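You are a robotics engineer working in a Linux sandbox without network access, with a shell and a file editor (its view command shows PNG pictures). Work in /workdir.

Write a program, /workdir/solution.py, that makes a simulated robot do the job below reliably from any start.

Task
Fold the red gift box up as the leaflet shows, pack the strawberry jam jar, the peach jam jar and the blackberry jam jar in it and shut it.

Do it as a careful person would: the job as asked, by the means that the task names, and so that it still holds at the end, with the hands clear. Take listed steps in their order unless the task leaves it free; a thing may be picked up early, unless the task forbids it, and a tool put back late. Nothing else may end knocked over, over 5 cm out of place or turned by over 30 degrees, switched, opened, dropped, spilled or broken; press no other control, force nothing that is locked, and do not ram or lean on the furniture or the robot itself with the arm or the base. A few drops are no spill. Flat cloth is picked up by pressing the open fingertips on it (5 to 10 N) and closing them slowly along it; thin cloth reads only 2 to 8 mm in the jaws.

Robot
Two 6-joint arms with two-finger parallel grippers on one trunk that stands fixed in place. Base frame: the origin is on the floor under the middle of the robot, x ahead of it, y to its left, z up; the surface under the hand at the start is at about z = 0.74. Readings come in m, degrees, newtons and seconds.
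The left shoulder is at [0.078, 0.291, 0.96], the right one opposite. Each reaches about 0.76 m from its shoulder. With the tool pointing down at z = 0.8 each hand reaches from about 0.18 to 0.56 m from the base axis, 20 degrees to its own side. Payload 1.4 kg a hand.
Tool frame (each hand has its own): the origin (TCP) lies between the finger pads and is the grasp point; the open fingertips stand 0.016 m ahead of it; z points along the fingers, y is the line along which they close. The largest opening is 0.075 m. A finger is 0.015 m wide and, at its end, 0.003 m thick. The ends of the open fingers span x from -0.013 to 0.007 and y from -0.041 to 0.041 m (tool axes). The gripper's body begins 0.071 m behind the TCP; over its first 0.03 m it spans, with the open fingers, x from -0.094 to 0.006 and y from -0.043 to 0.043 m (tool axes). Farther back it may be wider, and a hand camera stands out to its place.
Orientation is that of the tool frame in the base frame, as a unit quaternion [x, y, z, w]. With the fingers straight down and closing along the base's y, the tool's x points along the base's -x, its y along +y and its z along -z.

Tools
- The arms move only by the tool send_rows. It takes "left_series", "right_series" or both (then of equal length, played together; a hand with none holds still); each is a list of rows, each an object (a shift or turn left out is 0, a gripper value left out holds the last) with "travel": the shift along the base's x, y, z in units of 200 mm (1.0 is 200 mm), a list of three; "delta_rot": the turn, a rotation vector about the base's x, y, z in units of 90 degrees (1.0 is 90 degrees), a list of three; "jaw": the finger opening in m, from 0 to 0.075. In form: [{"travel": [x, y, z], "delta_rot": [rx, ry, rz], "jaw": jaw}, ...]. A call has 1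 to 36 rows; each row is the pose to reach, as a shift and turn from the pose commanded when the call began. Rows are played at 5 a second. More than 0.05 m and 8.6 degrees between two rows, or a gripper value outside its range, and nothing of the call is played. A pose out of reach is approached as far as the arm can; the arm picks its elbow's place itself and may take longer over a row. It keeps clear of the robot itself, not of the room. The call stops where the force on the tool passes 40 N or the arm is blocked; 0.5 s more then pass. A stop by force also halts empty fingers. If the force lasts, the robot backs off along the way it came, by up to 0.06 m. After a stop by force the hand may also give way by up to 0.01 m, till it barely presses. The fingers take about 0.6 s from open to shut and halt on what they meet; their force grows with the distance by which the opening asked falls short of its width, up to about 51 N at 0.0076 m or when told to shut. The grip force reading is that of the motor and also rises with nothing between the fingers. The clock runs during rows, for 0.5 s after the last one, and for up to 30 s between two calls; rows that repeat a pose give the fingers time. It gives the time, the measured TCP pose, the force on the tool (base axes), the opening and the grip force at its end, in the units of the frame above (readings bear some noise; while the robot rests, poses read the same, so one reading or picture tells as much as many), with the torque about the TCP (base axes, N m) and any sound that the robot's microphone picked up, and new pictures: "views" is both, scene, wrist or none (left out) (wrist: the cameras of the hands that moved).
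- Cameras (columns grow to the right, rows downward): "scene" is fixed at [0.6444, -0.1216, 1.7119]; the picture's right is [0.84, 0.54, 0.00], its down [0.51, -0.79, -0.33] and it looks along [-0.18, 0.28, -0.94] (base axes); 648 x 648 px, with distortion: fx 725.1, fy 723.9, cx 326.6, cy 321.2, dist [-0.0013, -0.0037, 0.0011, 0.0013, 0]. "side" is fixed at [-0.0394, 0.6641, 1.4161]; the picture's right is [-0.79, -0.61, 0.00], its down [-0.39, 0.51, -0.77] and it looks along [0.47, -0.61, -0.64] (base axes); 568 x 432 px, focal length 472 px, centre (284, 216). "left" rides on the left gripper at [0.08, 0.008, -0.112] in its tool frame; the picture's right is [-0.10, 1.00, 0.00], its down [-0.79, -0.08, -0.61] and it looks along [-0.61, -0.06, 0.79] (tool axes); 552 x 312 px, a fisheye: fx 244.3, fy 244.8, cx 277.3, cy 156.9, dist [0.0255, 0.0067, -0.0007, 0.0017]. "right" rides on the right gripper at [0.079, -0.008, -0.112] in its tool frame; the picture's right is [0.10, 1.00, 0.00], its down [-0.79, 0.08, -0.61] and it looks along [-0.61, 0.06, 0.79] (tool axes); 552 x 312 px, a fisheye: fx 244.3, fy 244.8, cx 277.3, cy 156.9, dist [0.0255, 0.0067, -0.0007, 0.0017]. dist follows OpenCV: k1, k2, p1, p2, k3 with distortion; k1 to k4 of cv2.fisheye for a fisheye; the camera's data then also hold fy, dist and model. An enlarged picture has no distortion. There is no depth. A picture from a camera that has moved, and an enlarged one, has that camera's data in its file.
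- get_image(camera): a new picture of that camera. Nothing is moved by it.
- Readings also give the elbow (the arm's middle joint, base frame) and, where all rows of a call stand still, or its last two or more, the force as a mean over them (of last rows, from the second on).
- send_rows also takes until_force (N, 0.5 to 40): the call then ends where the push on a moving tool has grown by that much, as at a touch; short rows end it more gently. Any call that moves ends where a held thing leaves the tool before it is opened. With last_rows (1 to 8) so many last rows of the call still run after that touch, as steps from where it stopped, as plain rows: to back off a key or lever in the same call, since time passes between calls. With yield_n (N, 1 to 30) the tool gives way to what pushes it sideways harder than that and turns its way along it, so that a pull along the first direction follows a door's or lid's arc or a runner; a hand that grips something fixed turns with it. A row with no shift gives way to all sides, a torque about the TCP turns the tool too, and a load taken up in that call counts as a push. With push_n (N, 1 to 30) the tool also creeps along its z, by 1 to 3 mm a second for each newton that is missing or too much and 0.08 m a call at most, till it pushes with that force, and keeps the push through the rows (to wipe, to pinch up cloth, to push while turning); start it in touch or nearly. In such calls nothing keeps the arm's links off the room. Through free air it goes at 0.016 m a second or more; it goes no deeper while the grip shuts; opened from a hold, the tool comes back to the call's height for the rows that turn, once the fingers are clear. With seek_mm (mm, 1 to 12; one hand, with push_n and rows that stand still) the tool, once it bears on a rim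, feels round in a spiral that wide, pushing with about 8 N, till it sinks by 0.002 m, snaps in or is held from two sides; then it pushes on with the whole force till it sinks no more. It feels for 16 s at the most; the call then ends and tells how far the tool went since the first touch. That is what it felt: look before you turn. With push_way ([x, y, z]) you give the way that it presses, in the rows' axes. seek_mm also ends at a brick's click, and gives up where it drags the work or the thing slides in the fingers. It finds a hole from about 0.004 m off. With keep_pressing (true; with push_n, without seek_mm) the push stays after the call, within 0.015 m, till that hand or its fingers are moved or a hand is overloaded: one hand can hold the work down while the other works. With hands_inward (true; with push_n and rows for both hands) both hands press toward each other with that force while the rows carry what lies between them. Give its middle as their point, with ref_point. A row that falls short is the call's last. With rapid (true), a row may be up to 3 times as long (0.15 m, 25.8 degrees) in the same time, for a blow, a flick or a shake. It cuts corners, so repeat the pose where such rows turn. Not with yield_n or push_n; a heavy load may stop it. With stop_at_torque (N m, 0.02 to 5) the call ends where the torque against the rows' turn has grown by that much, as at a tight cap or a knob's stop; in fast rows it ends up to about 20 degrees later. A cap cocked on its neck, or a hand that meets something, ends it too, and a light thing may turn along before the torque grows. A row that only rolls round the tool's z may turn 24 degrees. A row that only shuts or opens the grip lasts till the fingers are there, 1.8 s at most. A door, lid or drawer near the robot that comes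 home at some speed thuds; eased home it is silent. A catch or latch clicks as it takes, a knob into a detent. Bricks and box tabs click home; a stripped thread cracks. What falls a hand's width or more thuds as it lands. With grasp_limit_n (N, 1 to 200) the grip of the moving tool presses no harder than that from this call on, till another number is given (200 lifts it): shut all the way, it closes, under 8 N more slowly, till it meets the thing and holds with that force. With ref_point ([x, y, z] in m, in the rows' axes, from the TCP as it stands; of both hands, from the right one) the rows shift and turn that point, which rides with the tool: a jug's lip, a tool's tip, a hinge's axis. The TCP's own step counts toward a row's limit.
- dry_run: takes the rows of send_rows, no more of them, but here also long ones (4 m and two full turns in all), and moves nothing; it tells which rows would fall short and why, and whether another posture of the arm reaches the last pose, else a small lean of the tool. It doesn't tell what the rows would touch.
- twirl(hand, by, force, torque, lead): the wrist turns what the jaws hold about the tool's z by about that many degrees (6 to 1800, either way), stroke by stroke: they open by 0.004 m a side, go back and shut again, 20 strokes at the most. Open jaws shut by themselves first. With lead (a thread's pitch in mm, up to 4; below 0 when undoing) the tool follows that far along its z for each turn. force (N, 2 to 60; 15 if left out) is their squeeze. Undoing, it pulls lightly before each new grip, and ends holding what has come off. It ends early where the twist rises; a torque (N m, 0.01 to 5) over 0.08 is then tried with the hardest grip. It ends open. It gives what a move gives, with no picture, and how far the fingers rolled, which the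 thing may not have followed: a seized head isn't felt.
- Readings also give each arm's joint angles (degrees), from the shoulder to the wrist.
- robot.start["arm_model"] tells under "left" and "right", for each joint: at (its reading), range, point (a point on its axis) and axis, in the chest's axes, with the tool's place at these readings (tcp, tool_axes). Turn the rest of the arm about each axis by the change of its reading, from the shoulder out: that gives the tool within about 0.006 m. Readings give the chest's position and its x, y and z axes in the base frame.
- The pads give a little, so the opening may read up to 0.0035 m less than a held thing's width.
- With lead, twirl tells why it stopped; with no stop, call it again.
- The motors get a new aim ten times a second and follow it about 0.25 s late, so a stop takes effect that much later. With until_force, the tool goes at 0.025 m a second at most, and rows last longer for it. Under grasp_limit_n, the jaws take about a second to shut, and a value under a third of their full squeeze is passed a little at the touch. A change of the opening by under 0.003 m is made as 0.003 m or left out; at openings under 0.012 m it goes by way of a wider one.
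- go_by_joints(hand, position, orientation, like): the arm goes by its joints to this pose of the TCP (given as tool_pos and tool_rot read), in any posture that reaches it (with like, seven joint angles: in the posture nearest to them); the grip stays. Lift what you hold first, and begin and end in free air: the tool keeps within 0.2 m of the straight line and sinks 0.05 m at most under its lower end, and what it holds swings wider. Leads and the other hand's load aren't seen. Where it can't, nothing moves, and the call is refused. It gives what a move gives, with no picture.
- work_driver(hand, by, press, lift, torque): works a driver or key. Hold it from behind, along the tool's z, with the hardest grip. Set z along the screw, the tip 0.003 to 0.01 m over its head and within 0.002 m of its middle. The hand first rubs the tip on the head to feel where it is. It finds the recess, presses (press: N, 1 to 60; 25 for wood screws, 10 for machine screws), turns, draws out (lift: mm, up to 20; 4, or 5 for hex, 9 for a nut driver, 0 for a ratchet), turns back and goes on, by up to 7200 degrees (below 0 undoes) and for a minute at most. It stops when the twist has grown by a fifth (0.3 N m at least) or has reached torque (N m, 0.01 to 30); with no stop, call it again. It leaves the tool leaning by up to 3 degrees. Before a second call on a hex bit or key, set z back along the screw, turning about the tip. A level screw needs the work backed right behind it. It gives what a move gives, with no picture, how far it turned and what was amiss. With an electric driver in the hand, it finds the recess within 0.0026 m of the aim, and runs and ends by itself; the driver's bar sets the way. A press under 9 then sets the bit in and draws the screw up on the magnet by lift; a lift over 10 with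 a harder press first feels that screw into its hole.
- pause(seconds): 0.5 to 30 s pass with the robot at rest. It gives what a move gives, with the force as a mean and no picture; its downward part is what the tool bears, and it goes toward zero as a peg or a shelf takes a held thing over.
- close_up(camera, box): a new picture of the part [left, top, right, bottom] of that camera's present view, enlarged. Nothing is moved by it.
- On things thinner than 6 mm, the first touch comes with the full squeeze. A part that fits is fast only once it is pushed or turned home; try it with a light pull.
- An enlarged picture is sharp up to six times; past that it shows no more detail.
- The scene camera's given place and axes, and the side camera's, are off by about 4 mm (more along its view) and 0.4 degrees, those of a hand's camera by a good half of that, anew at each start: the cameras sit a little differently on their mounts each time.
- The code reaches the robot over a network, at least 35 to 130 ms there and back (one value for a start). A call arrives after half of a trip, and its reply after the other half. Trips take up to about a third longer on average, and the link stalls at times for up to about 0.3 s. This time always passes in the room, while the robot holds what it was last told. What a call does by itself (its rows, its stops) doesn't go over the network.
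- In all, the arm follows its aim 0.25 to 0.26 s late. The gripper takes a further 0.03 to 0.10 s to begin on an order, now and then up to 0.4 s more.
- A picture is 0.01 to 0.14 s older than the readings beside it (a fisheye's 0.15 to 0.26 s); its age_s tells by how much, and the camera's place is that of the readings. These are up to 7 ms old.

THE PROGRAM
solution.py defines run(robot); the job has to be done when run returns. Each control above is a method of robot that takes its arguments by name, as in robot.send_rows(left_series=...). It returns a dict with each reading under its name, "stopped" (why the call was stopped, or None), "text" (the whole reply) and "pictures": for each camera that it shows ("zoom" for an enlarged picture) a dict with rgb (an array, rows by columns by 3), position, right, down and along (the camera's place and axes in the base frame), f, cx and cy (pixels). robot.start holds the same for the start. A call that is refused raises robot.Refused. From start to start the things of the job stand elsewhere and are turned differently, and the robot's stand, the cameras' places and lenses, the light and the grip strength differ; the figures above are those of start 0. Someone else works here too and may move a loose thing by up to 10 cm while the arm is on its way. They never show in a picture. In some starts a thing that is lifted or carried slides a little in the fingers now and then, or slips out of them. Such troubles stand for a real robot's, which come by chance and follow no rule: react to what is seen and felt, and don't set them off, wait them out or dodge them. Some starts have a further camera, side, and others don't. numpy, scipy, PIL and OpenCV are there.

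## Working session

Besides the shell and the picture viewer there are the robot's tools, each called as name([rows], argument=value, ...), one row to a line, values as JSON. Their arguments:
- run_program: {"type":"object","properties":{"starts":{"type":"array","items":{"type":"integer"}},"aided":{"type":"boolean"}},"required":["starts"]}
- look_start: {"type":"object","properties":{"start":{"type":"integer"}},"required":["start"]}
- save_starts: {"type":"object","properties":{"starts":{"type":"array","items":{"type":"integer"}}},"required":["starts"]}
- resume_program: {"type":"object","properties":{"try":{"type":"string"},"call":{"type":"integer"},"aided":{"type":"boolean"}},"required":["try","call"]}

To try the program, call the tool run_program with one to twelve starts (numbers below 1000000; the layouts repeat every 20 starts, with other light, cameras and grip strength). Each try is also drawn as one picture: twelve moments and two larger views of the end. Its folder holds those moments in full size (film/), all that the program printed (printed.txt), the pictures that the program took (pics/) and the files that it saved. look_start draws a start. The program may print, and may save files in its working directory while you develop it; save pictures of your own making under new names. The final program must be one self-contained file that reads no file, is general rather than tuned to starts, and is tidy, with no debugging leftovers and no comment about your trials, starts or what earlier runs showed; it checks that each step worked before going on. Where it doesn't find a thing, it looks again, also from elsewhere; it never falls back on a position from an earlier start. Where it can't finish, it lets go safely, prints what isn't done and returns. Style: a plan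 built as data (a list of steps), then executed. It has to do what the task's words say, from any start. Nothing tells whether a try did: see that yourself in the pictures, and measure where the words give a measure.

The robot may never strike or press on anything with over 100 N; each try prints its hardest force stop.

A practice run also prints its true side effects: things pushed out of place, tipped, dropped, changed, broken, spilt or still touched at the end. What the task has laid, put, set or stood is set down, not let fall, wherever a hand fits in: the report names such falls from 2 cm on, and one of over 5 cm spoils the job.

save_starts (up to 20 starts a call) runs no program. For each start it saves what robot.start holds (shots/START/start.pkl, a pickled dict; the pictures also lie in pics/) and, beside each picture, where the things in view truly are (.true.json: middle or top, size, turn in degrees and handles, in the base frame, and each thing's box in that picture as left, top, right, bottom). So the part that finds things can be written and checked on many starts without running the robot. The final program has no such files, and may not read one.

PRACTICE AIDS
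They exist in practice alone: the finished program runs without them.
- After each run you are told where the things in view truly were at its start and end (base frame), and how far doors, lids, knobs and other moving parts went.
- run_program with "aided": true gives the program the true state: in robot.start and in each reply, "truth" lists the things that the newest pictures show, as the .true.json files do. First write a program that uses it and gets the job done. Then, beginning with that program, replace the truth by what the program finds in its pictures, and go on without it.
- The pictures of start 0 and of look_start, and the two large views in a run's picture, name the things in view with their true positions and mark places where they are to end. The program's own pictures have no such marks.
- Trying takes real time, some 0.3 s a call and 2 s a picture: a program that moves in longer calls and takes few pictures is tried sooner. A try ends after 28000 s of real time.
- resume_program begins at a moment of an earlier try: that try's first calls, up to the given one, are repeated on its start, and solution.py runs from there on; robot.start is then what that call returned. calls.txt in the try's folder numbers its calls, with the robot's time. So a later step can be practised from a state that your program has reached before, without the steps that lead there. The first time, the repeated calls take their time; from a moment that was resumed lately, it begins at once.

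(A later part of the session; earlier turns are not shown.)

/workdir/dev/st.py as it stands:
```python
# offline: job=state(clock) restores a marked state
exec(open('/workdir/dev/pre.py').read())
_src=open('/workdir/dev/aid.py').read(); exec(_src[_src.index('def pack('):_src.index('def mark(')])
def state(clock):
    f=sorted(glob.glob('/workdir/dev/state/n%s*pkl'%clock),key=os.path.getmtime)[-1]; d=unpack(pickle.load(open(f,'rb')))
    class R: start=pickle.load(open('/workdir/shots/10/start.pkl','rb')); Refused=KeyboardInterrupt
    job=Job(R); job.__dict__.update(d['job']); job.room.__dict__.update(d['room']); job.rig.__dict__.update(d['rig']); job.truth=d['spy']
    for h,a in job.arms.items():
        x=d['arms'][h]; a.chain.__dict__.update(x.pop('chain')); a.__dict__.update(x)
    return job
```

```bash
cd /workdir; cat src/g_job.py src/f_room.py
```

```text
# ---------------------------------------------------------------- the job

# A hold is left by its way_out, or else by backing off; leaves gives the folds after that.
Hold = namedtuple('Hold', 'what way_out leaves', defaults=(None, {}))
Station = namedtuple('Station', 'place angles uses')    # where the box is wanted, its shape, the hands' poses there


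def expect(fact, otherwise):
    if not fact:
        raise Trouble(otherwise)


def parking(hand):
    s = 1 if hand == 'left' else -1
    return Aim(pose(lean(X, 0, (-0.6, -0.8 * s)), (230, 540 * s, 980)))


def lookout(hand):
    s = 1 if hand == 'left' else -1
    return Aim(pose(lean(X, 0, (-0.8, 0.6 * s)), (330, 300 * s, 1010)))


class Job:
    """What the robot knows, and the moves that the steps share.  Aims are given in the box frame."""

    def __init__(self, robot):
        self.robot, self.rig, self.room = robot, Rig(robot), Room()
        self.arms = self.rig.arms
        self.scene, self.scene_fix = robot.start['pictures']['scene'], np.eye(4)
        self.B, self.angles = None, dict(FLAT)
        self.seen = {}              # the folds as they last showed in a picture
        self.locked = set()         # the folds that cannot move any more
        self.home = None            # the place of the station last gone to, and where the box was put for it
        self.holds = {}             # how each hand is holding the box
        self.jar = None             # the jar in the right hand, and the aim at which it was taken
        self.packed = {}            # the middles of the lids of the jars in the box, in the box frame
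        self.working = None         # the hand that last went to work
        self.done = set()           # the steps that have run to their end
        self.so_far_so_good = None  # tells whether what the present step builds on still holds

    # ---- looking

    def arms_in(self, view, hands=HANDS):
        """The pixels that the arms may cover."""
        mask = np.zeros(view.evidence.shape, 'u1')
        for arm in map(self.arms.get, hands):
            for points, radius in zip(arm.body(arm.q, arm.gap), (25, 65)):
                for pixel, sight in zip(view.project(points), points - view.T[:3, 3]):
                    if sight @ view.T[:3, 2] > 0:
                        centre = tuple(int(c) for c in np.clip(pixel, -999, 1999))
                        cv2.circle(mask, centre, int(radius * view.picture['f'] / norm(sight)), 1, -1)
        return mask > 0

    def view(self, camera, box=None):
        """A new picture, or an enlarged part of one; what may be an arm is not taken for the table."""
        if box:
            picture = self.robot.close_up(camera=camera, box=box)['pictures']['zoom']
        else:
            picture = self.robot.get_image(camera=camera)['pictures'][camera]
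        arm = self.arms.get(camera)
        view = View(picture, arm.camera(arm.q, arm.row.way, arm.row.push) if arm else self.scene_fix @ camera_pose(picture))
        view.evidence[self.arms_in(view, set(HANDS) - {camera}) & (view.evidence < 0)] = 0
        return view

    def close_up(self, points):
        """An enlarged scene picture of these points."""
        whole = View(self.scene, self.scene_fix @ camera_pose(self.scene))
        pixels = whole.project(points)
        half = min(np.ptp(pixels, axis=0).max() / 2 + 14, whole.size.min() / 2 - 1)
        middle = np.clip((pixels.min(0) + pixels.max(0)) / 2, half, whole.size - 1 - half)
        return self.view('scene', [int(edge) for edge in (*(middle - half), *(middle + half))])

    def views_all_round(self):
        """Pictures of the table: from above, then from each free hand, and from above with that hand out of the way."""
        yield self.view('scene')
        for hand in HANDS:
            if hand not in self.holds:
                self.travel(hand, lookout(hand))
                yield self.view(hand)
                self.travel(hand, parking(hand))
                yield self.view('scene')

    def fit_at(self, place, *more_views):
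        views = [self.close_up(surface(self.angles, on_table(*place))), *more_views]
        if self.working and not self.arms[self.working].row.push.any():
            views.append(self.view(self.working))
        doubts = {name: 2 if name in self.locked else 10 for name in self.angles}
        former = {name: self.seen.get(name, 0) for name, angle in self.angles.items()
                  if abs(angle - self.seen.get(name, 0)) > 12 and name not in self.locked}
        fit = Fit(views, place, self.angles, doubts, former)
        if apart(fit.B, on_table(*place))[0] > 12:
            fit = Fit(views, place_of(fit.B), self.angles, doubts, former)
        return fit

    def look(self):
        """See where the box is and how far its panels are folded; search for it if it is not where it was."""
        last = None if self.B is None else place_of(self.B)
        fit, views = last is not None and self.fit_at(last), self.views_all_round()
        while not fit or fit.share < 0.58:
            view = next(views, None)
            expect(view, 'the box is not in sight')
            fit = self.fit_at(search_box(view, self.angles, last), *[view] * view.is_on_hand)
        self.B, self.angles = fit.B, fit.angles
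        self.seen.update({name: angle for name, angle in fit.angles.items() if fit.doubts[name] < 7})

    def note_jar(self, name, top):
        """Remember where a jar's lid is: a jar in the box goes where the box goes."""
        inside = apply(inv(self.B), top)
        if self.locked and (abs(inside[:2]) < [82, 45]).all():
            self.packed[name] = inside
        else:
            self.room.jars[name] = top

    def forget_jar(self, name):
        """Gives where the jar was thought to be, or None."""
        return apply(self.B, self.packed.pop(name)) if name in self.packed else self.room.jars.pop(name, None)

    def look_for_jar(self, name):
        """Search the table for a jar."""
        self.forget_jar(name)
        for view in self.views_all_round():
            top = find_lid(view, name, np.array([420, 0, TABLE + 4 + JAR_HEIGHT]), 550)
            if top is not None:
                closer = find_lid(self.close_up(top + [[70, 70, 0], [-70, -70, 0], [70, -70, 0], [-70, 70, 0]]), name, top, 45)
                if closer is not None or view.is_on_hand:
                    return self.note_jar(name, top if closer is None else closer)
        raise Trouble(f'the {name} jam jar is not in sight')

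    # ---- moving

    def tool(self, hand):
        return inv(self.B) @ self.arms[hand].now

    def move(self, hand, aims, **options):
        return self.rig.move(hand, [placed(self.B, aim) for aim in aims], **options)

    def travel(self, hand, aim):
        """Go through free air to an aim in the base frame."""
        arm = self.arms[hand]
        q = arm.posture(aim.T)
        expect(q is not None, f'out of the {hand} arm\'s reach')
        if OTHER[hand] not in self.holds and Space(self, hand).from_other_arm(q, arm.gap) < 15:
            self.park(OTHER[hand])
        route = Space(self, hand).route(arm.row.q, arm.solve(aim.T, q), arm.gap)
        limit = {} if aim.jaw is None else {'grasp_limit_n': 200 if aim.jaw else 10}
        self.rig.swing({hand: route}, aim.jaw, **limit)

    def approach(self, hand, aim):
        """Go to an aim near the box and look; follow the box if it is no longer where it was."""
        self.let_go(hand)
        self.working = hand
        for _ in range(4):
            self.travel(hand, placed(self.B, aim))
            self.look()
            expect(self.so_far_so_good(), 'the box is not as it was left')
            if apart(self.arms[hand].aim, self.B @ aim.T)[0] < 12:
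                return
        raise Trouble('the box does not stay put')

    def park(self, hand):
        self.let_go(hand)
        if apart(self.arms[hand].aim, parking(hand).T)[0] > 60:
            self.travel(hand, parking(hand))
        if self.working == hand:
            self.working = None

    def pinch(self, hand, force, low=1.2, high=4.2):
        """Shut the fingers, and check that they hold something of about this thickness."""
        gap = self.rig.grip(hand, 0, force, rows=5)
        if gap > low and abs(self.arms[hand].squeeze - min(force, 51)) > 12:
            self.rig.grip(hand, gap + 6)
            gap = self.rig.grip(hand, 0, force, rows=5)
        expect(low < gap < high, f'the {hand} fingers shut to {gap:.1f} mm')

    def holding(self, hand):
        return self.holds[hand].what if hand in self.holds else None

    def release(self, hand):
        """Stop pressing, then open the fingers a little."""
        arm = self.arms[hand]
        if arm.row.push.any():
            with suppress(Trouble):
                self.rig.move(hand, [Aim(arm.now)], rest=0)
        if arm.gap > 1:
            wanted = min(arm.gap + 25, OPEN)
            expect(self.rig.grip(hand, wanted) > wanted - 5, f'the {hand} fingers do not open')

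    def let_go(self, hand):
        """End a hold and draw back."""
        hold = self.holds.pop(hand, None)
        if not hold:
            return
        self.angles.update(hold.leaves)
        if hold.way_out:
            self.move(hand, hold.way_out, speed=10, rest=0, grasp_limit_n=200)
        else:
            self.release(hand)
            self.rig.move(hand, [backed(Aim(self.arms[hand].aim), 55)], speed=14, rest=0)

    def recover(self):
        """Let go of the box, with the working hand first, and see what state it is in."""
        for hand in sorted(HANDS, key=lambda hand: hand != self.working):
            arm = self.arms[hand]
            with suppress(Trouble):
                if self.jar and hand == 'right':
                    self.rig.move(hand, [Aim(shift(0, 0, max(0, TABLE + 105 - arm.now[2, 3])) @ arm.now)])
                elif hand in self.holds or Space(self, hand).clearance(arm.q, arm.gap) < 10:
                    self.holds.setdefault(hand, Hold('nothing'))
                    self.let_go(hand)
        with suppress(Trouble):
            self.look()

    # ---- where the box is put

    def ease(self, hand, aims):
        """The least room (mm, or degrees of a joint) that an arm has at these aims, box and other arm aside."""
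        arm, least = self.arms[hand], np.inf
        for aim in aims:
            q, gap = arm.posture(aim.T), aim.jaw or 0
            if q is None:
                return -99
            points, wrist = apply(aim.T, hand_points(round(gap))[::2]), arm.chain.links(q)[1][3:]
            least = min(least, arm.chain.margin(q), self.from_trunk(hand, q, gap) + 5,
                        self.room.clearance(points).min() - 3, self.room.clearance(wrist).min() - LINK_RADIUS + 5)
        return least

    def from_trunk(self, hand, q, gap):
        """How far a hand stays out of the space that the robot keeps free round its stand and shoulders."""
        points = apply(self.arms[hand].chain.tool(q), hand_points(round(gap)))
        shoulders = [arm.chain.points[0, :2] for arm in self.arms.values()]
        stand = np.hypot(np.maximum(points[:, 0] - 155, 0), np.maximum(points[:, 2] - 895, 0)) - 18
        columns = np.hypot(cdist(points[:, :2], shoulders).min(1), np.maximum(points[:, 2] - 1050, 0)) - 100
        return min(stand.min(), columns.min())

    def room_for_box(self, B, angles):
        """How far the box at B is from other things, and from tipping off the table."""
        return min(self.room.clearance(surface(angles, B)[::5]).min(), B[0, 3] - self.room.edge - 35)

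    def room_for_work(self, station, B, enough=-np.inf):
        """The least room that box and arms have for a station's work at B; gives up once it is less than enough."""
        least = min(8, self.room_for_box(B, station.angles) * 2 - 16)
        for hand, aim in station.uses:
            if least > enough:
                least = min(least, self.ease(hand, [placed(B, aim)]))
        return least

    def choose_place(self, station):
        """The place nearest to a station's own at which there is room for its work."""
        offsets = np.array(list(product(range(-60, 61, 10), range(-60, 76, 15), (-10, -5, 0, 5, 10))))
        costs = norm(offsets * [0.06, 0.04, 0.25], axis=1)
        best, best_worth = None, -np.inf
        for k in np.argsort(costs):
            place = station.place + offsets[k]
            worth = self.room_for_work(station, on_table(*place), best_worth + costs[k]) - costs[k]
            if worth > best_worth:
                best, best_worth = place, worth
            if 8 - costs[k] < best_worth:
                break
        return best

    def carry(self, hand, goal):
        """Slide the box to a place, by the hold that a hand has on it."""
        arm, start = self.arms[hand], place_of(self.B)
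        aim = Aim(self.tool(hand) if arm.row.push.any() else inv(self.B) @ arm.aim)

        def way(lead, turn_lead):
            t = np.linspace(0, 1, 13)[:, None]
            return [on_table(*place) for place in start + (goal - start) * (1 - (1 - t) ** [1, lead, turn_lead])]

        def room(places):
            return min(15, *(min(self.room_for_box(B, self.angles), self.ease(hand, [placed(B, aim)]) + 6)
                             for B in places[1:-1]))
        places = max((way(*leads) for leads in ((1, 1), (2, 1), (4, 0.8), (1, 2), (0.7, 3))), key=room)
        try:
            self.rig.move(hand, [placed(shift(0, 0, 2.5) @ B, aim) for B in places] + [placed(places[-1], aim)], speed=15)
        finally:
            self.B = on_table(*place_of(arm.now @ inv(aim.T)))


# ---------------------------------------------------------------- the room

class Room:
    """The table's front edge, the loose jars, and how far each spot is from something low or tall."""
    CELL = 5
    XS, YS = np.arange(100, 860, CELL), np.arange(-700, 800, CELL)
    LOW, TALL = TABLE + 14, TABLE + 230

    def __init__(self):
        self.edge, self.jars = 0.0, {}
        self.taken = self.low = np.zeros((len(self.XS), len(self.YS)), bool)
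        self.measure()

    def survey(self, view, known):
        """Map what is neither bare table nor among the known pixels; the tray is what lies under the jars."""
        def mapped(image):
            return view.from_above(image, self.XS, self.YS, TABLE) > 0.5
        buff = is_buff(view.rgb)
        warm, yellow, green = (c / np.median(c[buff]) for c in (hues(view.rgb)[0] + 1, hues(view.rgb)[1], view.rgb[..., 1]))
        bare = mapped(buff & (warm < 1.085) & (yellow > 0.62) & (green > 0.5))
        seen = mapped(np.ones(buff.shape)) & ~mapped(known)
        ahead = abs(self.YS) < 450
        share = (bare & seen)[:, ahead].sum(1) / (seen[:, ahead].sum(1) + 5)
        self.edge = self.XS[np.argmax(share > 0.5)]
        taken = (seen & ~bare & (self.XS[:, None] > self.edge + 10)).astype('u1')
        taken = cv2.morphologyEx(taken, cv2.MORPH_CLOSE, np.ones((5, 5)))
        self.taken = cv2.morphologyEx(taken, cv2.MORPH_OPEN, np.ones((4, 4))) > 0
        cells = np.stack(np.meshgrid(self.XS, self.YS, indexing='ij'), -1)
        self.low = np.any([norm(cells - jar[:2], axis=2) < 115 for jar in self.jars.values()], axis=0)
        self.measure()

    def measure(self):
        self.spaces = [np.minimum(cv2.distanceTransform((~(self.taken & kind)).astype('u1'), cv2.DIST_L2, 5), 99)
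                       * self.CELL for kind in (self.low, ~self.low)]

    def clearance(self, points):
        """Each point's distance from the things on the table."""
        i, j = (np.clip(np.round((points[..., k] - axis[0]) / self.CELL), 0, len(axis) - 1).astype(int)
                for k, axis in enumerate((self.XS, self.YS)))
        things = [(space[i, j], top) for space, top in zip(self.spaces, (self.LOW, self.TALL))]
        things += [(norm(points[..., :2] - top[:2], axis=-1) - JAR_WIDTH / 2, top[2]) for top in self.jars.values()]
        return np.min([np.hypot(np.maximum(beside, 0), np.maximum(points[..., 2] - top, 0))
                       for beside, top in things], axis=0)


class Space:
    """What one arm has to keep clear of."""

    def __init__(self, job, hand):
        self.job, self.arm, other = job, job.arms[hand], job.arms[OTHER[hand]]
        box = np.zeros((1, 3)) if job.B is None else surface(job.angles, job.B)
        self.obstacles = list(zip(map(cKDTree, (*other.body(other.q, other.gap), box)), (18, 18 + LINK_RADIUS, CARD / 2)))

    def from_other_arm(self, q, gap):
        return min(tree.query(points)[0].min() - radius - thickness
                   for points, radius in zip(self.arm.body(q, gap), (0, LINK_RADIUS))
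                   for tree, thickness in self.obstacles[:2])

    def clearance(self, q, gap):
        hand, links = self.arm.body(q, gap)
        found = [hand[:, 2].min() - TABLE, self.job.from_trunk(self.arm.side, q, gap) + 8]
        for points, radius in ((hand, 0), (links, LINK_RADIUS)):
            found.append(self.job.room.clearance(points).min() - radius)
            for tree, thickness in self.obstacles:
                near = tree.query(points, distance_upper_bound=radius + thickness + 30)[0].min()
                found.append(near - radius - thickness)
        return min(found)

    def route(self, start, goal, gap):
        """Postures that lead from start to goal, with straight joint moves between them."""
        chain, stops = self.arm.chain, [start, goal]
        for q in (start, goal):
            T = chain.tool(q)
            level = (T[:3, 3] - chain.points[0]) * [1, 1, 0]
            upright = pose(lean(X, 0, -level), T[:3, 3])
            home = (np.array([330, chain.points[0, 1] * 1.25, 1000]) - T[:3, 3])
            for back, move, straighten in ((45, 0 * Z, 0), (0, 50 * Z, 0), (50, 60 * Z, 0), (110, 20 * Z, 0),
                                           (0, 130 * Z, 0.3), (40, 170 * Z, 0.6), (0, home, 0), (0, home, 1)):
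                stops.append(chain.posture(shift(move) @ blend(T, upright, straighten) @ shift(0, 0, -back)))
        for t, up in product((0.3, 0.7), (0, 70)):
            stops.append(chain.posture(shift(0, 0, up) @ blend(chain.tool(start), chain.tool(goal), t)))
        stops = np.array(stops[:2] + [q for q in stops[2:] if chain.margin(q) > 3])
        at_ends = np.array([self.clearance(q, gap) for q in (start, goal)]) - 2
        weight = np.array([8, 8, 6, 4, 4, 1.5])     # about how many mm the hand goes for a degree of each joint

        def is_free(a, b, slack):
            way = np.linspace(a, b, int(norm((b - a) * weight) / 18) + 2)
            needed = np.minimum(14, (at_ends + 0.12 * cdist(way * weight, stops[:2] * weight)).min(1)) - slack
            return all(self.clearance(way[k], gap) > needed[k] for k in np.argsort(np.arange(len(way)) % 4))
        for slack in (0, 4, 9):
            costs, free = cdist(stops, stops, 'chebyshev') + 10, set()
            while (before := dijkstra(costs, indices=0, return_predecessors=True)[1])[1] >= 0:
                path = [1]
                while path[0]:
                    path.insert(0, before[path[0]])
                for leg in zip(path, path[1:]):
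                    if leg not in free and not is_free(*stops[list(leg)], slack):
                        costs[leg] = np.inf
                        break
                    free.add(leg)
                else:
                    return stops[path[1:]]
        raise Trouble(f'no free way for the {self.arm.side} arm')
```

```bash
cd /workdir; cat src/i_walls.py src/j_sides.py
```

```text
# ---------------------------------------------------------------- the long walls

CREASES = {'front': (-25, 68), 'tuck': (8, 62), 'innerL': (-5, 72), 'innerR': (-5, 72)}    # where along, opening


def on_crease(panel, roll, height, gap, press=0, inset=4.6, jaw=None):
    """One fingertip just inside a flat flap's crease, the other beyond its free edge, rolled about the first."""
    crease, out, _ = face(panel, FLAT)
    sweep, camera = (27, -Y) if 'inner' in panel else (0, -X)
    level = lean(-camera, sweep, camera)
    spot = crease * [1, 1, 0] - inset * out - CREASES[panel][0] * camera + height * Z
    return at(spot, rot(np.cross(out, Z), roll) @ level, fingertip(level, -out, gap, 6 * (sweep > 0)),
              -press * Z, gap if jaw is None else jaw)


def lift_flap(job, panel):
    """Bend a flat flap up far enough that a finger will fit under it.

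    One finger presses beside the crease, the other squeezes the free edge, and the hand rolls.
    """
    hand, gap = 'left', CREASES[panel][1]
    arm, (crease, out, _) = job.arms[hand], face(panel, FLAT)
    job.approach(hand, on_crease(panel, -3.2, 60, gap))
    job.move(hand, [on_crease(panel, -3.2, 10, gap)])
    job.rig.settle(hand)
    down = on_crease(panel, -3.2, 4, gap)
    middle = at(np.zeros(3), down.T[:3, :3], TIP + 6 * X * ('inner' in panel), -15 * Z)
    job.move(hand, [down, down._replace(push=middle.push)], speed=2)
    job.angles.setdefault(panel, 0)
    job.rig.grip(hand, 0, 7, rows=5)
    held = job.rig.grip(hand, 0, 10, rows=3)
    inset = (crease - apply(job.tool(hand), fingertip(down.T[:3, :3], -out, held))) @ out
    for roll in (0, 5, 11, 18, 28, 40, 55):
        job.move(hand, [on_crease(panel, roll, 4 + 2 * sin(roll), held, 15, inset, 0)], spin=3, rest=0,
                 grasp_limit_n=min(10 + roll / 7, 13))
        if arm.gap < 35:
            break
    job.move(hand, [on_crease(panel, roll, 8, held, 0, inset, 0)], speed=3, rest=0, grasp_limit_n=10)
    job.rig.grip(hand, OPEN)
    job.move(hand, [on_crease(panel, 0.8 * roll, 40, OPEN, 0, -8), on_crease(panel, 0.4 * roll, 85, OPEN, 0, -8)],
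             rest=0)
    job.angles[panel] = job.seen[panel] = 22 if roll > 45 else 6
    job.look()


def is_lifted(job, panel):
    return slope_of(panel, job.angles) > 12


class Pinch(namedtuple('Pinch', 'panel x reach upright')):
    """A grip on a flap, at x along the box and reach from the crease; upright is the tool's axes when it stands."""

    def aim(self, angles, down=0, slope=None, off=0, jaw=0):
        crease, along, normal = face(self.panel, angles)
        slope = slope_of(self.panel, angles) if slope is None else slope
        return at(crease + self.x * X + self.reach * along + off * normal,
                  rot(PANELS[self.panel].axis, slope - 90) @ self.upright, np.zeros(3), -down * Z, jaw)

    def astride(self, angles):
        slope = slope_of(self.panel, angles)
        return self.aim(angles, slope=max(slope, 40), off=1.3 * (slope < 40), jaw=20 if slope < 40 else 30)

    def over(self, angles):
        return raised(backed(self.astride(angles), 48), 20)

    def take(self, job, hand):
        """Get the fingers round the flap and shut them; one that lies low is first lifted to 40 degrees."""
        job.approach(hand, self.over(job.angles))
        astride, low = self.astride(job.angles), 40 - slope_of(self.panel, job.angles)
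        job.holds[hand] = Hold(self.panel)
        job.move(hand, [backed(astride, 45), backed(astride, 35)])
        job.rig.settle(hand)
        job.move(hand, [astride], speed=8, rest=0)
        if low > 0:
            job.angles[self.panel] += low
            job.move(hand, [self.aim(job.angles, off=-2.6, jaw=12), self.aim(job.angles, jaw=12)], speed=5)
        job.pinch(hand, 30)


FRONT_PINCH = Pinch('front', 30, 50.6, lean(X, 25, -X))
TUCK_PINCH = Pinch('tuck', 8, 43.6, lean(X, 42, -X))
CLAMPS = {e: Pinch('front', 60 * e, 46, lean(-e * X, 32, e * X)) for e in END}


def raise_front(job):
    """Fold the front wall so far past upright that it springs back to upright; keep hold of it."""
    def swing(start, end, force):
        job.move(hand, [FRONT_PINCH.aim({'front': angle}, np.interp(angle, [90, 128, 148], [2, 4, force]))
                        for angle in np.linspace(start, end, 12)], spin=4, rest=3)
        expect(job.arms[hand].gap > 1.2, 'the front wall slipped out of the fingers')
    hand = 'left'
    FRONT_PINCH.take(job, hand)
    for farthest, force in ((153, 19), (156, 23), (158, 25)):
        swing(job.angles['front'], farthest, force)
        swing(140, 89, 4)
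        job.release(hand)
        job.angles['front'] = 84
        job.look()
        job.move(hand, [FRONT_PINCH.aim(job.angles, jaw=12)], speed=8)
        job.pinch(hand, 30)
        if job.angles['front'] > 82:
            break
    job.angles['front'] = 78
    job.move(hand, [FRONT_PINCH.aim(job.angles)], spin=4, rest=0)


def on_base(height, press=0):
    return at(np.array([80, 7, height]), lean(Y, 38, -X), force=-press * Z, jaw=0)


def back_shape(angle):
    """How lid and tuck flap give while the back wall is raised by them."""
    return {'back': angle, 'lid': np.interp(angle, [0, 15, 100, 143], [0, 11, 6, 0]),
            'tuck': np.interp(angle, [0, 15, 50, 100, 143], [40, 30, 25, 5, 8])}


def raise_back(job):
    """Fold the back wall over by the tuck flap while the other hand holds the base down; keep hold of the flap."""
    hand = 'left'
    job.approach('right', on_base(75))
    job.holds['right'] = Hold('base', [on_base(8), backed(on_base(8), 110)])
    job.move('right', [on_base(10)])
    job.move('right', [on_base(5.8), on_base(5.8, 11)], speed=3)
    TUCK_PINCH.take(job, hand)
    rising = [TUCK_PINCH.aim(back_shape(angle)) for angle in np.linspace(job.angles.get('back', 0), 102, 28)]
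    job.angles.update(back_shape(104))
    job.move(hand, [*rising, TUCK_PINCH.aim(job.angles, 5)], spin=4)
    expect(job.arms[hand].gap > 1.2, 'the tuck flap slipped out of the fingers')
    job.park('right')
    job.move(hand, [TUCK_PINCH.aim(back_shape(angle), 4) for angle in np.linspace(106, 150, 14)], spin=4)
    job.angles.update(back=78, lid=1, tuck=22)
    job.move(hand, [*(TUCK_PINCH.aim(back_shape(angle)) for angle in np.linspace(143, 105, 6)),
                    TUCK_PINCH.aim(job.angles)], spin=4, rest=0)


def clamp_front(job, e):
    """Have one hand pinch the front wall near an end, stand it upright and hold the box down by it."""
    hand, clamp = HAND_AT[e], CLAMPS[e]
    if job.holding(hand) != 'front':
        stand_by(job, -e)
        clamp.take(job, hand)
    if not job.arms[hand].row.push.any():
        job.move(hand, [clamp.aim(job.angles, 4), clamp.aim({'front': 90}, 8)], speed=4, grasp_limit_n=200)
    job.angles['front'] = 90


def bring(job, station):
    """Get the box to a station: by pushes while it is flat, later by the hold on it or by its front wall."""
    def ease(hand, pinch):
        return job.ease(hand, [placed(B, aim) for B in (job.B, on_table(*goal))
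                               for aim in (pinch.over(job.angles), pinch.aim(job.angles))])
    goal, job.home = job.choose_place(station), None
    holders = [hand for hand in job.holds if job.holding(hand) in ('front', 'tuck', 'side')]
    if job.angles.get('front', 0) < 50:
        push_blank(job, goal)
    else:
        grips = [('left', FRONT_PINCH), ('left', CLAMPS[-1])] + [('right', CLAMPS[1])] * (not job.jar)
        hand, pinch = (holders[-1], None) if holders else max(grips, key=lambda grip: ease(*grip))
        job.park(OTHER[hand])
        if pinch:
            pinch.take(job, hand)
        job.carry(hand, goal)
        job.let_go(hand)
    job.look()
    job.home = station.place, job.B
    expect(norm((place_of(job.B) - goal) * [1, 0.7, 2.6]) < 40, 'the box did not get to where it is wanted')


def is_brought(job, station):
    """Whether the box has been brought to a station, and is still about there or has room enough where it is."""
    if not job.home or (job.home[0] != station.place).any():
        return False
    return all(np.less(apart(job.home[1], job.B), (28, 11))) or job.room_for_work(station, job.B, 0) > 0


def stand_by(job, e):
    """Have a hand wait off its end of the box."""
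    job.let_go(HAND_AT[e])
    job.travel(HAND_AT[e], placed(job.B, at(np.array([e * 215, 10, 150]), lean((-e, 0.5), 20, (e * 0.7, -1)))))


# ---------------------------------------------------------------- the ears

def on_ear(e, wall, angle, wall_angle=None):
    """The shut fingertips on the outside of an ear that is folded by angle; before it if the angle is 0."""
    def way(azimuth):
        return np.array([-e * cos(azimuth), sin(azimuth), 0])
    if wall == 'back':
        f, lead, slope = 1, 38, np.interp(angle, [0, 40, 90, 130, 165], [80, 88, 80, 64, 56])
        azimuth, camera, tilt = (np.interp(angle, [0, 20, 50, 80, 120, 170], values) for values in (
            [15, 28, 40, 45, 48, 48], [275, 283, 295, 295, 270, 245], [57, 57, 55, 55, 55, 53]))
    else:
        f, lead, slope = -1, 22, 88
        azimuth, camera, tilt = np.interp(angle, [90, 160], [5, -22]), *((185, 45) if e > 0 else (355, 30))
    ear = f'{wall} ear{END[e]}'
    T = frames({wall: wall_angle or slope, ear: angle})[ear]
    spot = apply(T, (e * (87.4 + np.interp(angle, [70, 130], [26, 31])), f * 73.6, CARD / 2))
    spot += -T[:3, 2] * np.interp(angle, [110, 170], [5, 2]) if angle else [0, f * lead, 2]
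    push = np.interp(angle, [0, 5, 20, 150, 175], [0, 1, 2.3, 2.3, 1])
    return at(spot, lean(way(azimuth), tilt, way(camera)), force=push * T[:3, 2], jaw=0)


def fold_ear(job, e, wall):
    """Sweep an ear round until it lies against its wall, so that it springs back square."""
    hand, f = HAND_AT[e], 1 if wall == 'back' else -1
    clamp_front(job, -e)
    job.approach(hand, placed(shift(35 * e, 12 * f, 35), on_ear(e, wall, 0, job.angles[wall])))
    job.move(hand, [on_ear(e, wall, 0, job.angles[wall])])
    job.angles[f'{wall} ear{END[e]}'] = 90
    sweep = [on_ear(e, wall, angle) for angle in np.linspace(5, 177 - 5 * f, 12)]
    job.move(hand, sweep, speed=8)
    R = sweep[-1].T[:3, :3]
    job.move(hand, [at(np.array(spot), R) for spot in ((66 * e, 14 * f, 38), (76 * e, 4 * f, 66), (130 * e, 0, 90))],
             rest=0)
    if wall == 'back':
        job.angles['back'] = 60


# ---------------------------------------------------------------- the side walls

def side_axes(e, tilt, sweep):
    """Tool axes for work on a side wall: tilted outward, and reaching in from the front by sweep."""
    return rot(e * Y, tilt) @ lean(Y, sweep, -Y)


def outward(e, angle):
    """The direction that rises by an angle from pointing out of the box's end."""
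    return np.array([e * cos(angle), 0, sin(angle)])


def scoop(e, outer, fold, tilt, lap, off=0):
    """The outer finger under the inner wall's free edge, lapping it by lap."""
    top = np.interp(fold, [20, 55], [0, 10])
    crease, along, normal = face('inner' + END[e], side_folds(e, outer, top, fold - top))
    R, up = side_axes(e, tilt, 15), outward(e, 90 - tilt)
    tip = crease + 58 * along - CARD / 2 * normal - lap * (up if up @ normal > 0 else along)
    return at(tip + off * outward(e, -tilt) - 12 * Y, R, fingertip(R, e * X, 60), jaw=60)


def deep_pinch(e, outer, slope, gap, beyond=0.5, off=0, down=0):
    """The fingers astride the inner wall and the wall's top, their ends at the outer wall's top crease."""
    crease, along, _ = face('outer' + END[e], {'outer' + END[e]: outer})
    R = side_axes(e, 90 - slope, 23)
    tip = crease + 58.5 * along + beyond * outward(e, slope) + (CARD / 2 + off) * outward(e, slope - 90)
    return at(tip - 12 * Y, R, fingertip(R, e * X, max(gap, CARD), 6), -down * Z, gap)


def prop(e, outer, tilt, gap, lap, sweep=35, inward=0, down=0, jaw=None):
    """The outer fingertip on the outer wall, lap below its top."""
    crease, along, normal = face('outer' + END[e], {'outer' + END[e]: outer})
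    R, up = side_axes(e, tilt, sweep), outward(e, 90 - tilt)
    tip = crease + 59 * along - CARD / 2 * normal - lap * (up if up @ normal > 0 else along)
    return at(tip - 9 * Y, R, fingertip(R, e * X, gap, 6), inward * normal - down * Z, gap if jaw is None else jaw)


def on_side(e, down=0, rock=0):
    """The rolled side wall in the fingers, which may be rocked inward."""
    return prop(e, 90 + rock, -rock, 9, 36, down=down, jaw=0)


def side_folds(e, outer, top, inner):
    return {'outer' + END[e]: outer, 'top' + END[e]: top, 'inner' + END[e]: inner}


def rising(e, outer):
    """The open hand that pushes the outer wall up, with the inner wall between its fingers."""
    tilt, push = (np.interp(outer, [22, 30, 40, 55, 70, 80], values)
                  for values in ([23, 28, 38, 50, 58, 62], [0, 0, 0.5, 1, 2, 2.5]))
    return prop(e, outer, tilt, OPEN, 10, 25, push)


def before_roll(e, outer):
    aim = rising(e, max(outer - 3 * (outer > 25), 16))
    return Aim(shift(7 * outward(e, 23 - max(outer, 23))) @ aim.T @ shift(0, 0, 2), FREE, OPEN)


def crease_top(job, e):
    """Lift the side flap and crease it where the wall's top begins, so that it will roll over there."""
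    def under_edge():
        outer = job.angles.get('outer' + END[e], 0)
        return scoop(e, outer, slope_of('inner' + END[e], job.angles) - outer - 4, 32, 16, off=5)
    hand = HAND_AT[e]
    clamp_front(job, -e)
    job.approach(hand, backed(under_edge(), 50))
    job.move(hand, [backed(under_edge(), 20)])
    job.rig.settle(hand)
    job.move(hand, [under_edge()], speed=8, rest=0)
    lifting = [scoop(e, outer, np.interp(outer, [0, 6], [32, 55]), 32, np.interp(outer, [0, 15], [17, 22]))
               for outer in (0, 3, 6, 15, 25, 40, 55, 70) if outer >= job.angles.get('outer' + END[e], 0)]
    job.angles.update(side_folds(e, 21, 50, 18))
    job.move(hand, lifting, speed=10)
    job.move(hand, [scoop(e, 45, 35, 35, 30), deep_pinch(e, 42, 50, 60, 21, 3), deep_pinch(e, 42, 50, 60, off=2),
                    deep_pinch(e, 42, 48, 8, off=1)], speed=8)
    job.rig.settle(hand, 2)
    job.move(hand, [deep_pinch(e, 42, 46, 0)], rest=0)
    job.pinch(hand, 200)
    job.move(hand, [deep_pinch(e, outer, slope, 0, down=down) for outer, slope, down in
                    ((33, 65, 0.5), (20, 82, 1), (8, 95, 1.5), (2, 101, 1.5), (0, 105, 1.5))], speed=6, spin=4)
    job.move(hand, [deep_pinch(e, 30, 92, 0), prop(e, 28, 5, 30, 3, 23)], speed=8)
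    job.move(hand, [backed(prop(e, 28, 5, 30, 3, 23), 85)], rest=0)


def roll_side(job, e):
    """Raise the outer wall and roll the inner one over the ears; keep hold of both."""
    hand, outer = HAND_AT[e], 'outer' + END[e]
    job.approach(hand, raised(backed(before_roll(e, job.angles[outer]), 45), 35))
    start, unrolled = before_roll(e, job.angles[outer]), prop(e, 52, 10, OPEN, 8)
    job.holds[hand] = Hold('side', [prop(e, 85, 5, 40, 25), unrolled, backed(unrolled, 70)], side_folds(e, 52, 53, 60))
    job.move(hand, [backed(start, 40), start], speed=12, rest=0)
    job.move(hand, [rising(e, angle) for angle in (22, 30, 40, 55, 70, 80, 88) if angle > job.angles[outer] - 8], speed=8)
    for tilt, gap, lap, sweep, inward, down in ((60, 46, 15, 28, 2.5, 2), (25, 46, 18, 35, 1.5, 2), (10, 43, 20, 37, 1, 1.5),
                                                (0, 30, 28, 36, 0, 1), (0, 20, 33, 35, 0, 0)):
        job.move(hand, [prop(e, 89, tilt, gap, lap, sweep, inward, down)], speed=4, rest=1)
        tip = apply(job.tool(hand), fingertip(side_axes(e, 0, 0), e * X, gap, 6))
        expect(job.arms[hand].gap < gap + 5 and tip[2] < 59, 'the inner wall does not roll over')


def squeeze_side(job, e):
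    """Squeeze the inner wall flat against the ears; rock it to and fro while its tab catches on the base."""
    hand = HAND_AT[e]
    for _ in range(4):
        job.move(hand, [on_side(e, rock=7)], speed=4, grasp_limit_n=200)
        if job.arms[hand].gap < 10.5:
            break
        job.move(hand, [on_side(e)], speed=4)


def lock_side(job, e, clicks):
    """Draw the inner wall down in a light grip until its tab clicks into the slot; keep hold of it."""
    hand = HAND_AT[e]
    for (grip, down), rock in product(((7, 11), (4, 13), (10, 15), (6, 15)), (7, 0)):
        if rock and job.rig.clicks == clicks:
            squeeze_side(job, e)
            job.pinch(hand, grip, 6, 14)
        if job.rig.clicks == clicks:
            job.move(hand, [on_side(e, down, rock)], speed=4, rest=4)
    expect(job.rig.clicks > clicks, 'the tab did not click')
    job.holds[hand] = Hold('side')
    note_locked(job, e)
    job.move(hand, [on_side(e, 8)], speed=4, rest=0)
    job.rig.grip(hand, 0, 33, rows=2)


def note_locked(job, e):
    folds = {**side_folds(e, 90, 84, 96), 'front': 89, 'back': 89, 'front ear' + END[e]: 90, 'back ear' + END[e]: 90}
    job.angles.update(folds)
    job.locked |= set(folds)


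def is_locked(job, e):
    """Whether a side wall has clicked, or is seen to stay rolled in with no hand on it."""
    outer = 'outer' + END[e]
    if HAND_AT[e] not in job.holds and min(job.seen.get(outer, 0), job.angles[outer]) > 82:
        note_locked(job, e)
    return outer in job.locked


def on_lid_edge(e, back, lid, gap=0, pull=0, down=0):
    """The fingers astride a flat wing, their ends on the lid; they do not follow a lid that leans far back."""
    T, askew = frames({'back': back, 'lid': lid})['lid'], max(76 - back - lid, 0) * (gap > 0)
    R = rot(X, back + lid + askew - 90) @ lean(-e * X, 65, e * X)
    return at(apply(T, (e * 62, 144, CARD / 2 - askew / 3)), R, TIP - 6 * X, T[:3, :3] @ [0, -down, pull], gap + askew)


def lid_hold(job, e):
    """The hold on the lid, which is left where the lid will stay by itself."""
    back = 89 if job.locked else 74
    way_out = [on_lid_edge(e, back, 0), on_lid_edge(e, back, 0, 40)]
    return Hold('lid', [*way_out, backed(way_out[-1], 92)], {'back': back, 'lid': 0})


def hold_lid(job, e):
    """Pinch the lid from one side, stand it and the back wall upright, and hold the box down by it."""
    def astride(gap=44):
        return on_lid_edge(e, job.angles['back'], job.angles['lid'], gap)
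    hand = HAND_AT[e]
    stand_by(job, -e)
    job.approach(hand, backed(astride(), 80))
    job.holds[hand] = lid_hold(job, e)
    job.move(hand, [backed(astride(), 72), astride()], speed=12, rest=0)
    back = max(job.angles['back'], 76 - job.angles['lid'])
    job.angles['back'] = back
    job.move(hand, [astride(14)], speed=7)
    job.pinch(hand, 30)
    lid, pull = (0, 0) if job.locked else (2, 1.5)
    job.move(hand, [on_lid_edge(e, back + t * (90 - back), lid, 0, t * pull, 6) for t in (0.2, 0.4, 0.6, 0.8, 1)], speed=6)
    job.angles.update(back=88, lid=2 * lid)


def build_side(job, e):
    """Roll a side wall in and lock it.  The first locks only while the back wall is held upright."""
    other, first, clicks = HAND_AT[-e], not job.locked, job.rig.clicks
    if first:
        hold_lid(job, -e)
    elif job.holding(other) != 'side':
        clamp_front(job, -e)
    roll_side(job, e)
    lock_side(job, e, clicks)
    if first:
        job.holds[other] = lid_hold(job, -e)
```

```bash
cd /workdir; cat /tmp/t1.py; C=0.4 python3 /tmp/t1.py
```

```text
exec(open('/workdir/dev/st.py').read())
job=state('85'+os.environ.get('C','')); print(place_of(job.B),{k:round(v) for k,v in job.angles.items()})
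def on_tuck_edge(e,lid,tuck,psi,gap=0):
    T=frames({'back':90,'lid':lid,'tuck':tuck})['tuck']
    return at(apply(T,(e*58,203.6,CARD/2)),rot(X,lid+tuck)@lean(-e*X,psi,e*X),TIP+6*X,jaw=gap)
for B in (job.B,on_table(385,100,-90),on_table(385,150,-90),on_table(350,100,-75)):
  print(place_of(B))
  for e in END:
    for psi in (55,65,75,85):
        print(e,psi,[round(job.ease(HAND_AT[e],[placed(B,on_tuck_edge(e,l,t,psi))])) for l,t in ((0,15),(3,50),(6,80),(8,100),(8,115),(45,55),(65,60))])
[417.  125.8 -85.4] {'front': 89, 'tuck': 15, 'back': 91, 'lid': 0, 'innerR': 96, 'innerL': 96, 'back earR': 90, 'front earR': 90, 'outerR': 91, 'topR': 84, 'back earL': 90, 'front earL': 90, 'outerL': 90, 'topL': 85, 'wingR': 104, 'wingL': 97}
[417.  125.8 -85.4]
-1 55 [35, 22, -28, -64, -74, -77, -92]
-1 65 [24, 23, -21, -59, -72, -70, -91]
-1 75 [14, 11, -9, -58, -76, -65, -82]
-1 85 [-30, -55, -9, -35, -45, -9, -17]
1 55 [46, 50, 3, -20, -29, -24, -43]
1 65 [36, 42, 3, -16, -25, -23, -40]
1 75 [27, 34, 4, -11, -17, -18, -34]
1 85 [20, 23, 6, -2, -5, -12, -23]
[385. 100. -90.]
-1 55 [35, 19, -34, -69, -79, -84, -88]
-1 65 [24, 23, -26, -64, -77, -77, -86]
-1 75 [12, 10, -13, -65, -83, -74, -74]
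-1 85 [-34, -49, -9, -28, -37, -5, -11]
1 55 [50, 39, -5, -30, -39, -34, -52]
1 65 [40, 35, -6, -27, -35, -33, -49]
1 75 [31, 25, -6, -21, -28, -30, -44]
1 85 [24, 13, -4, -13, -16, -24, -35]
[385. 150. -90.]
-1 55 [20, 19, -30, -76, -88, -88, -75]
-1 65 [6, 1, -13, -80, -88, -89, -57]
-1 75 [-17, -46, -5, -49, -56, -9, -23]
-1 85 [-55, -25, -15, -19, -23, -4, -3]
1 55 [54, 47, 2, -21, -30, -23, -42]
1 65 [45, 37, 0, -18, -26, -23, -39]
1 75 [37, 27, 0, -14, -20, -21, -35]
1 85 [30, 16, 1, -6, -10, -16, -26]
[350. 100. -75.]
-1 55 [33, 1, -76, -92, -91, -79, -83]
-1 65 [29, 1, -70, -88, -90, -79, -82]
-1 75 [19, 2, -57, -78, -83, -85, -84]
-1 85 [8, 5, -43, -62, -68, -85, -91]
1 55 [40, 40, -6, -33, -42, -40, -58]
1 65 [29, 38, -5, -28, -38, -36, -55]
1 75 [18, 25, -2, -22, -30, -30, -48]
1 85 [10, 13, 0, -12, -17, -22, -36]
```

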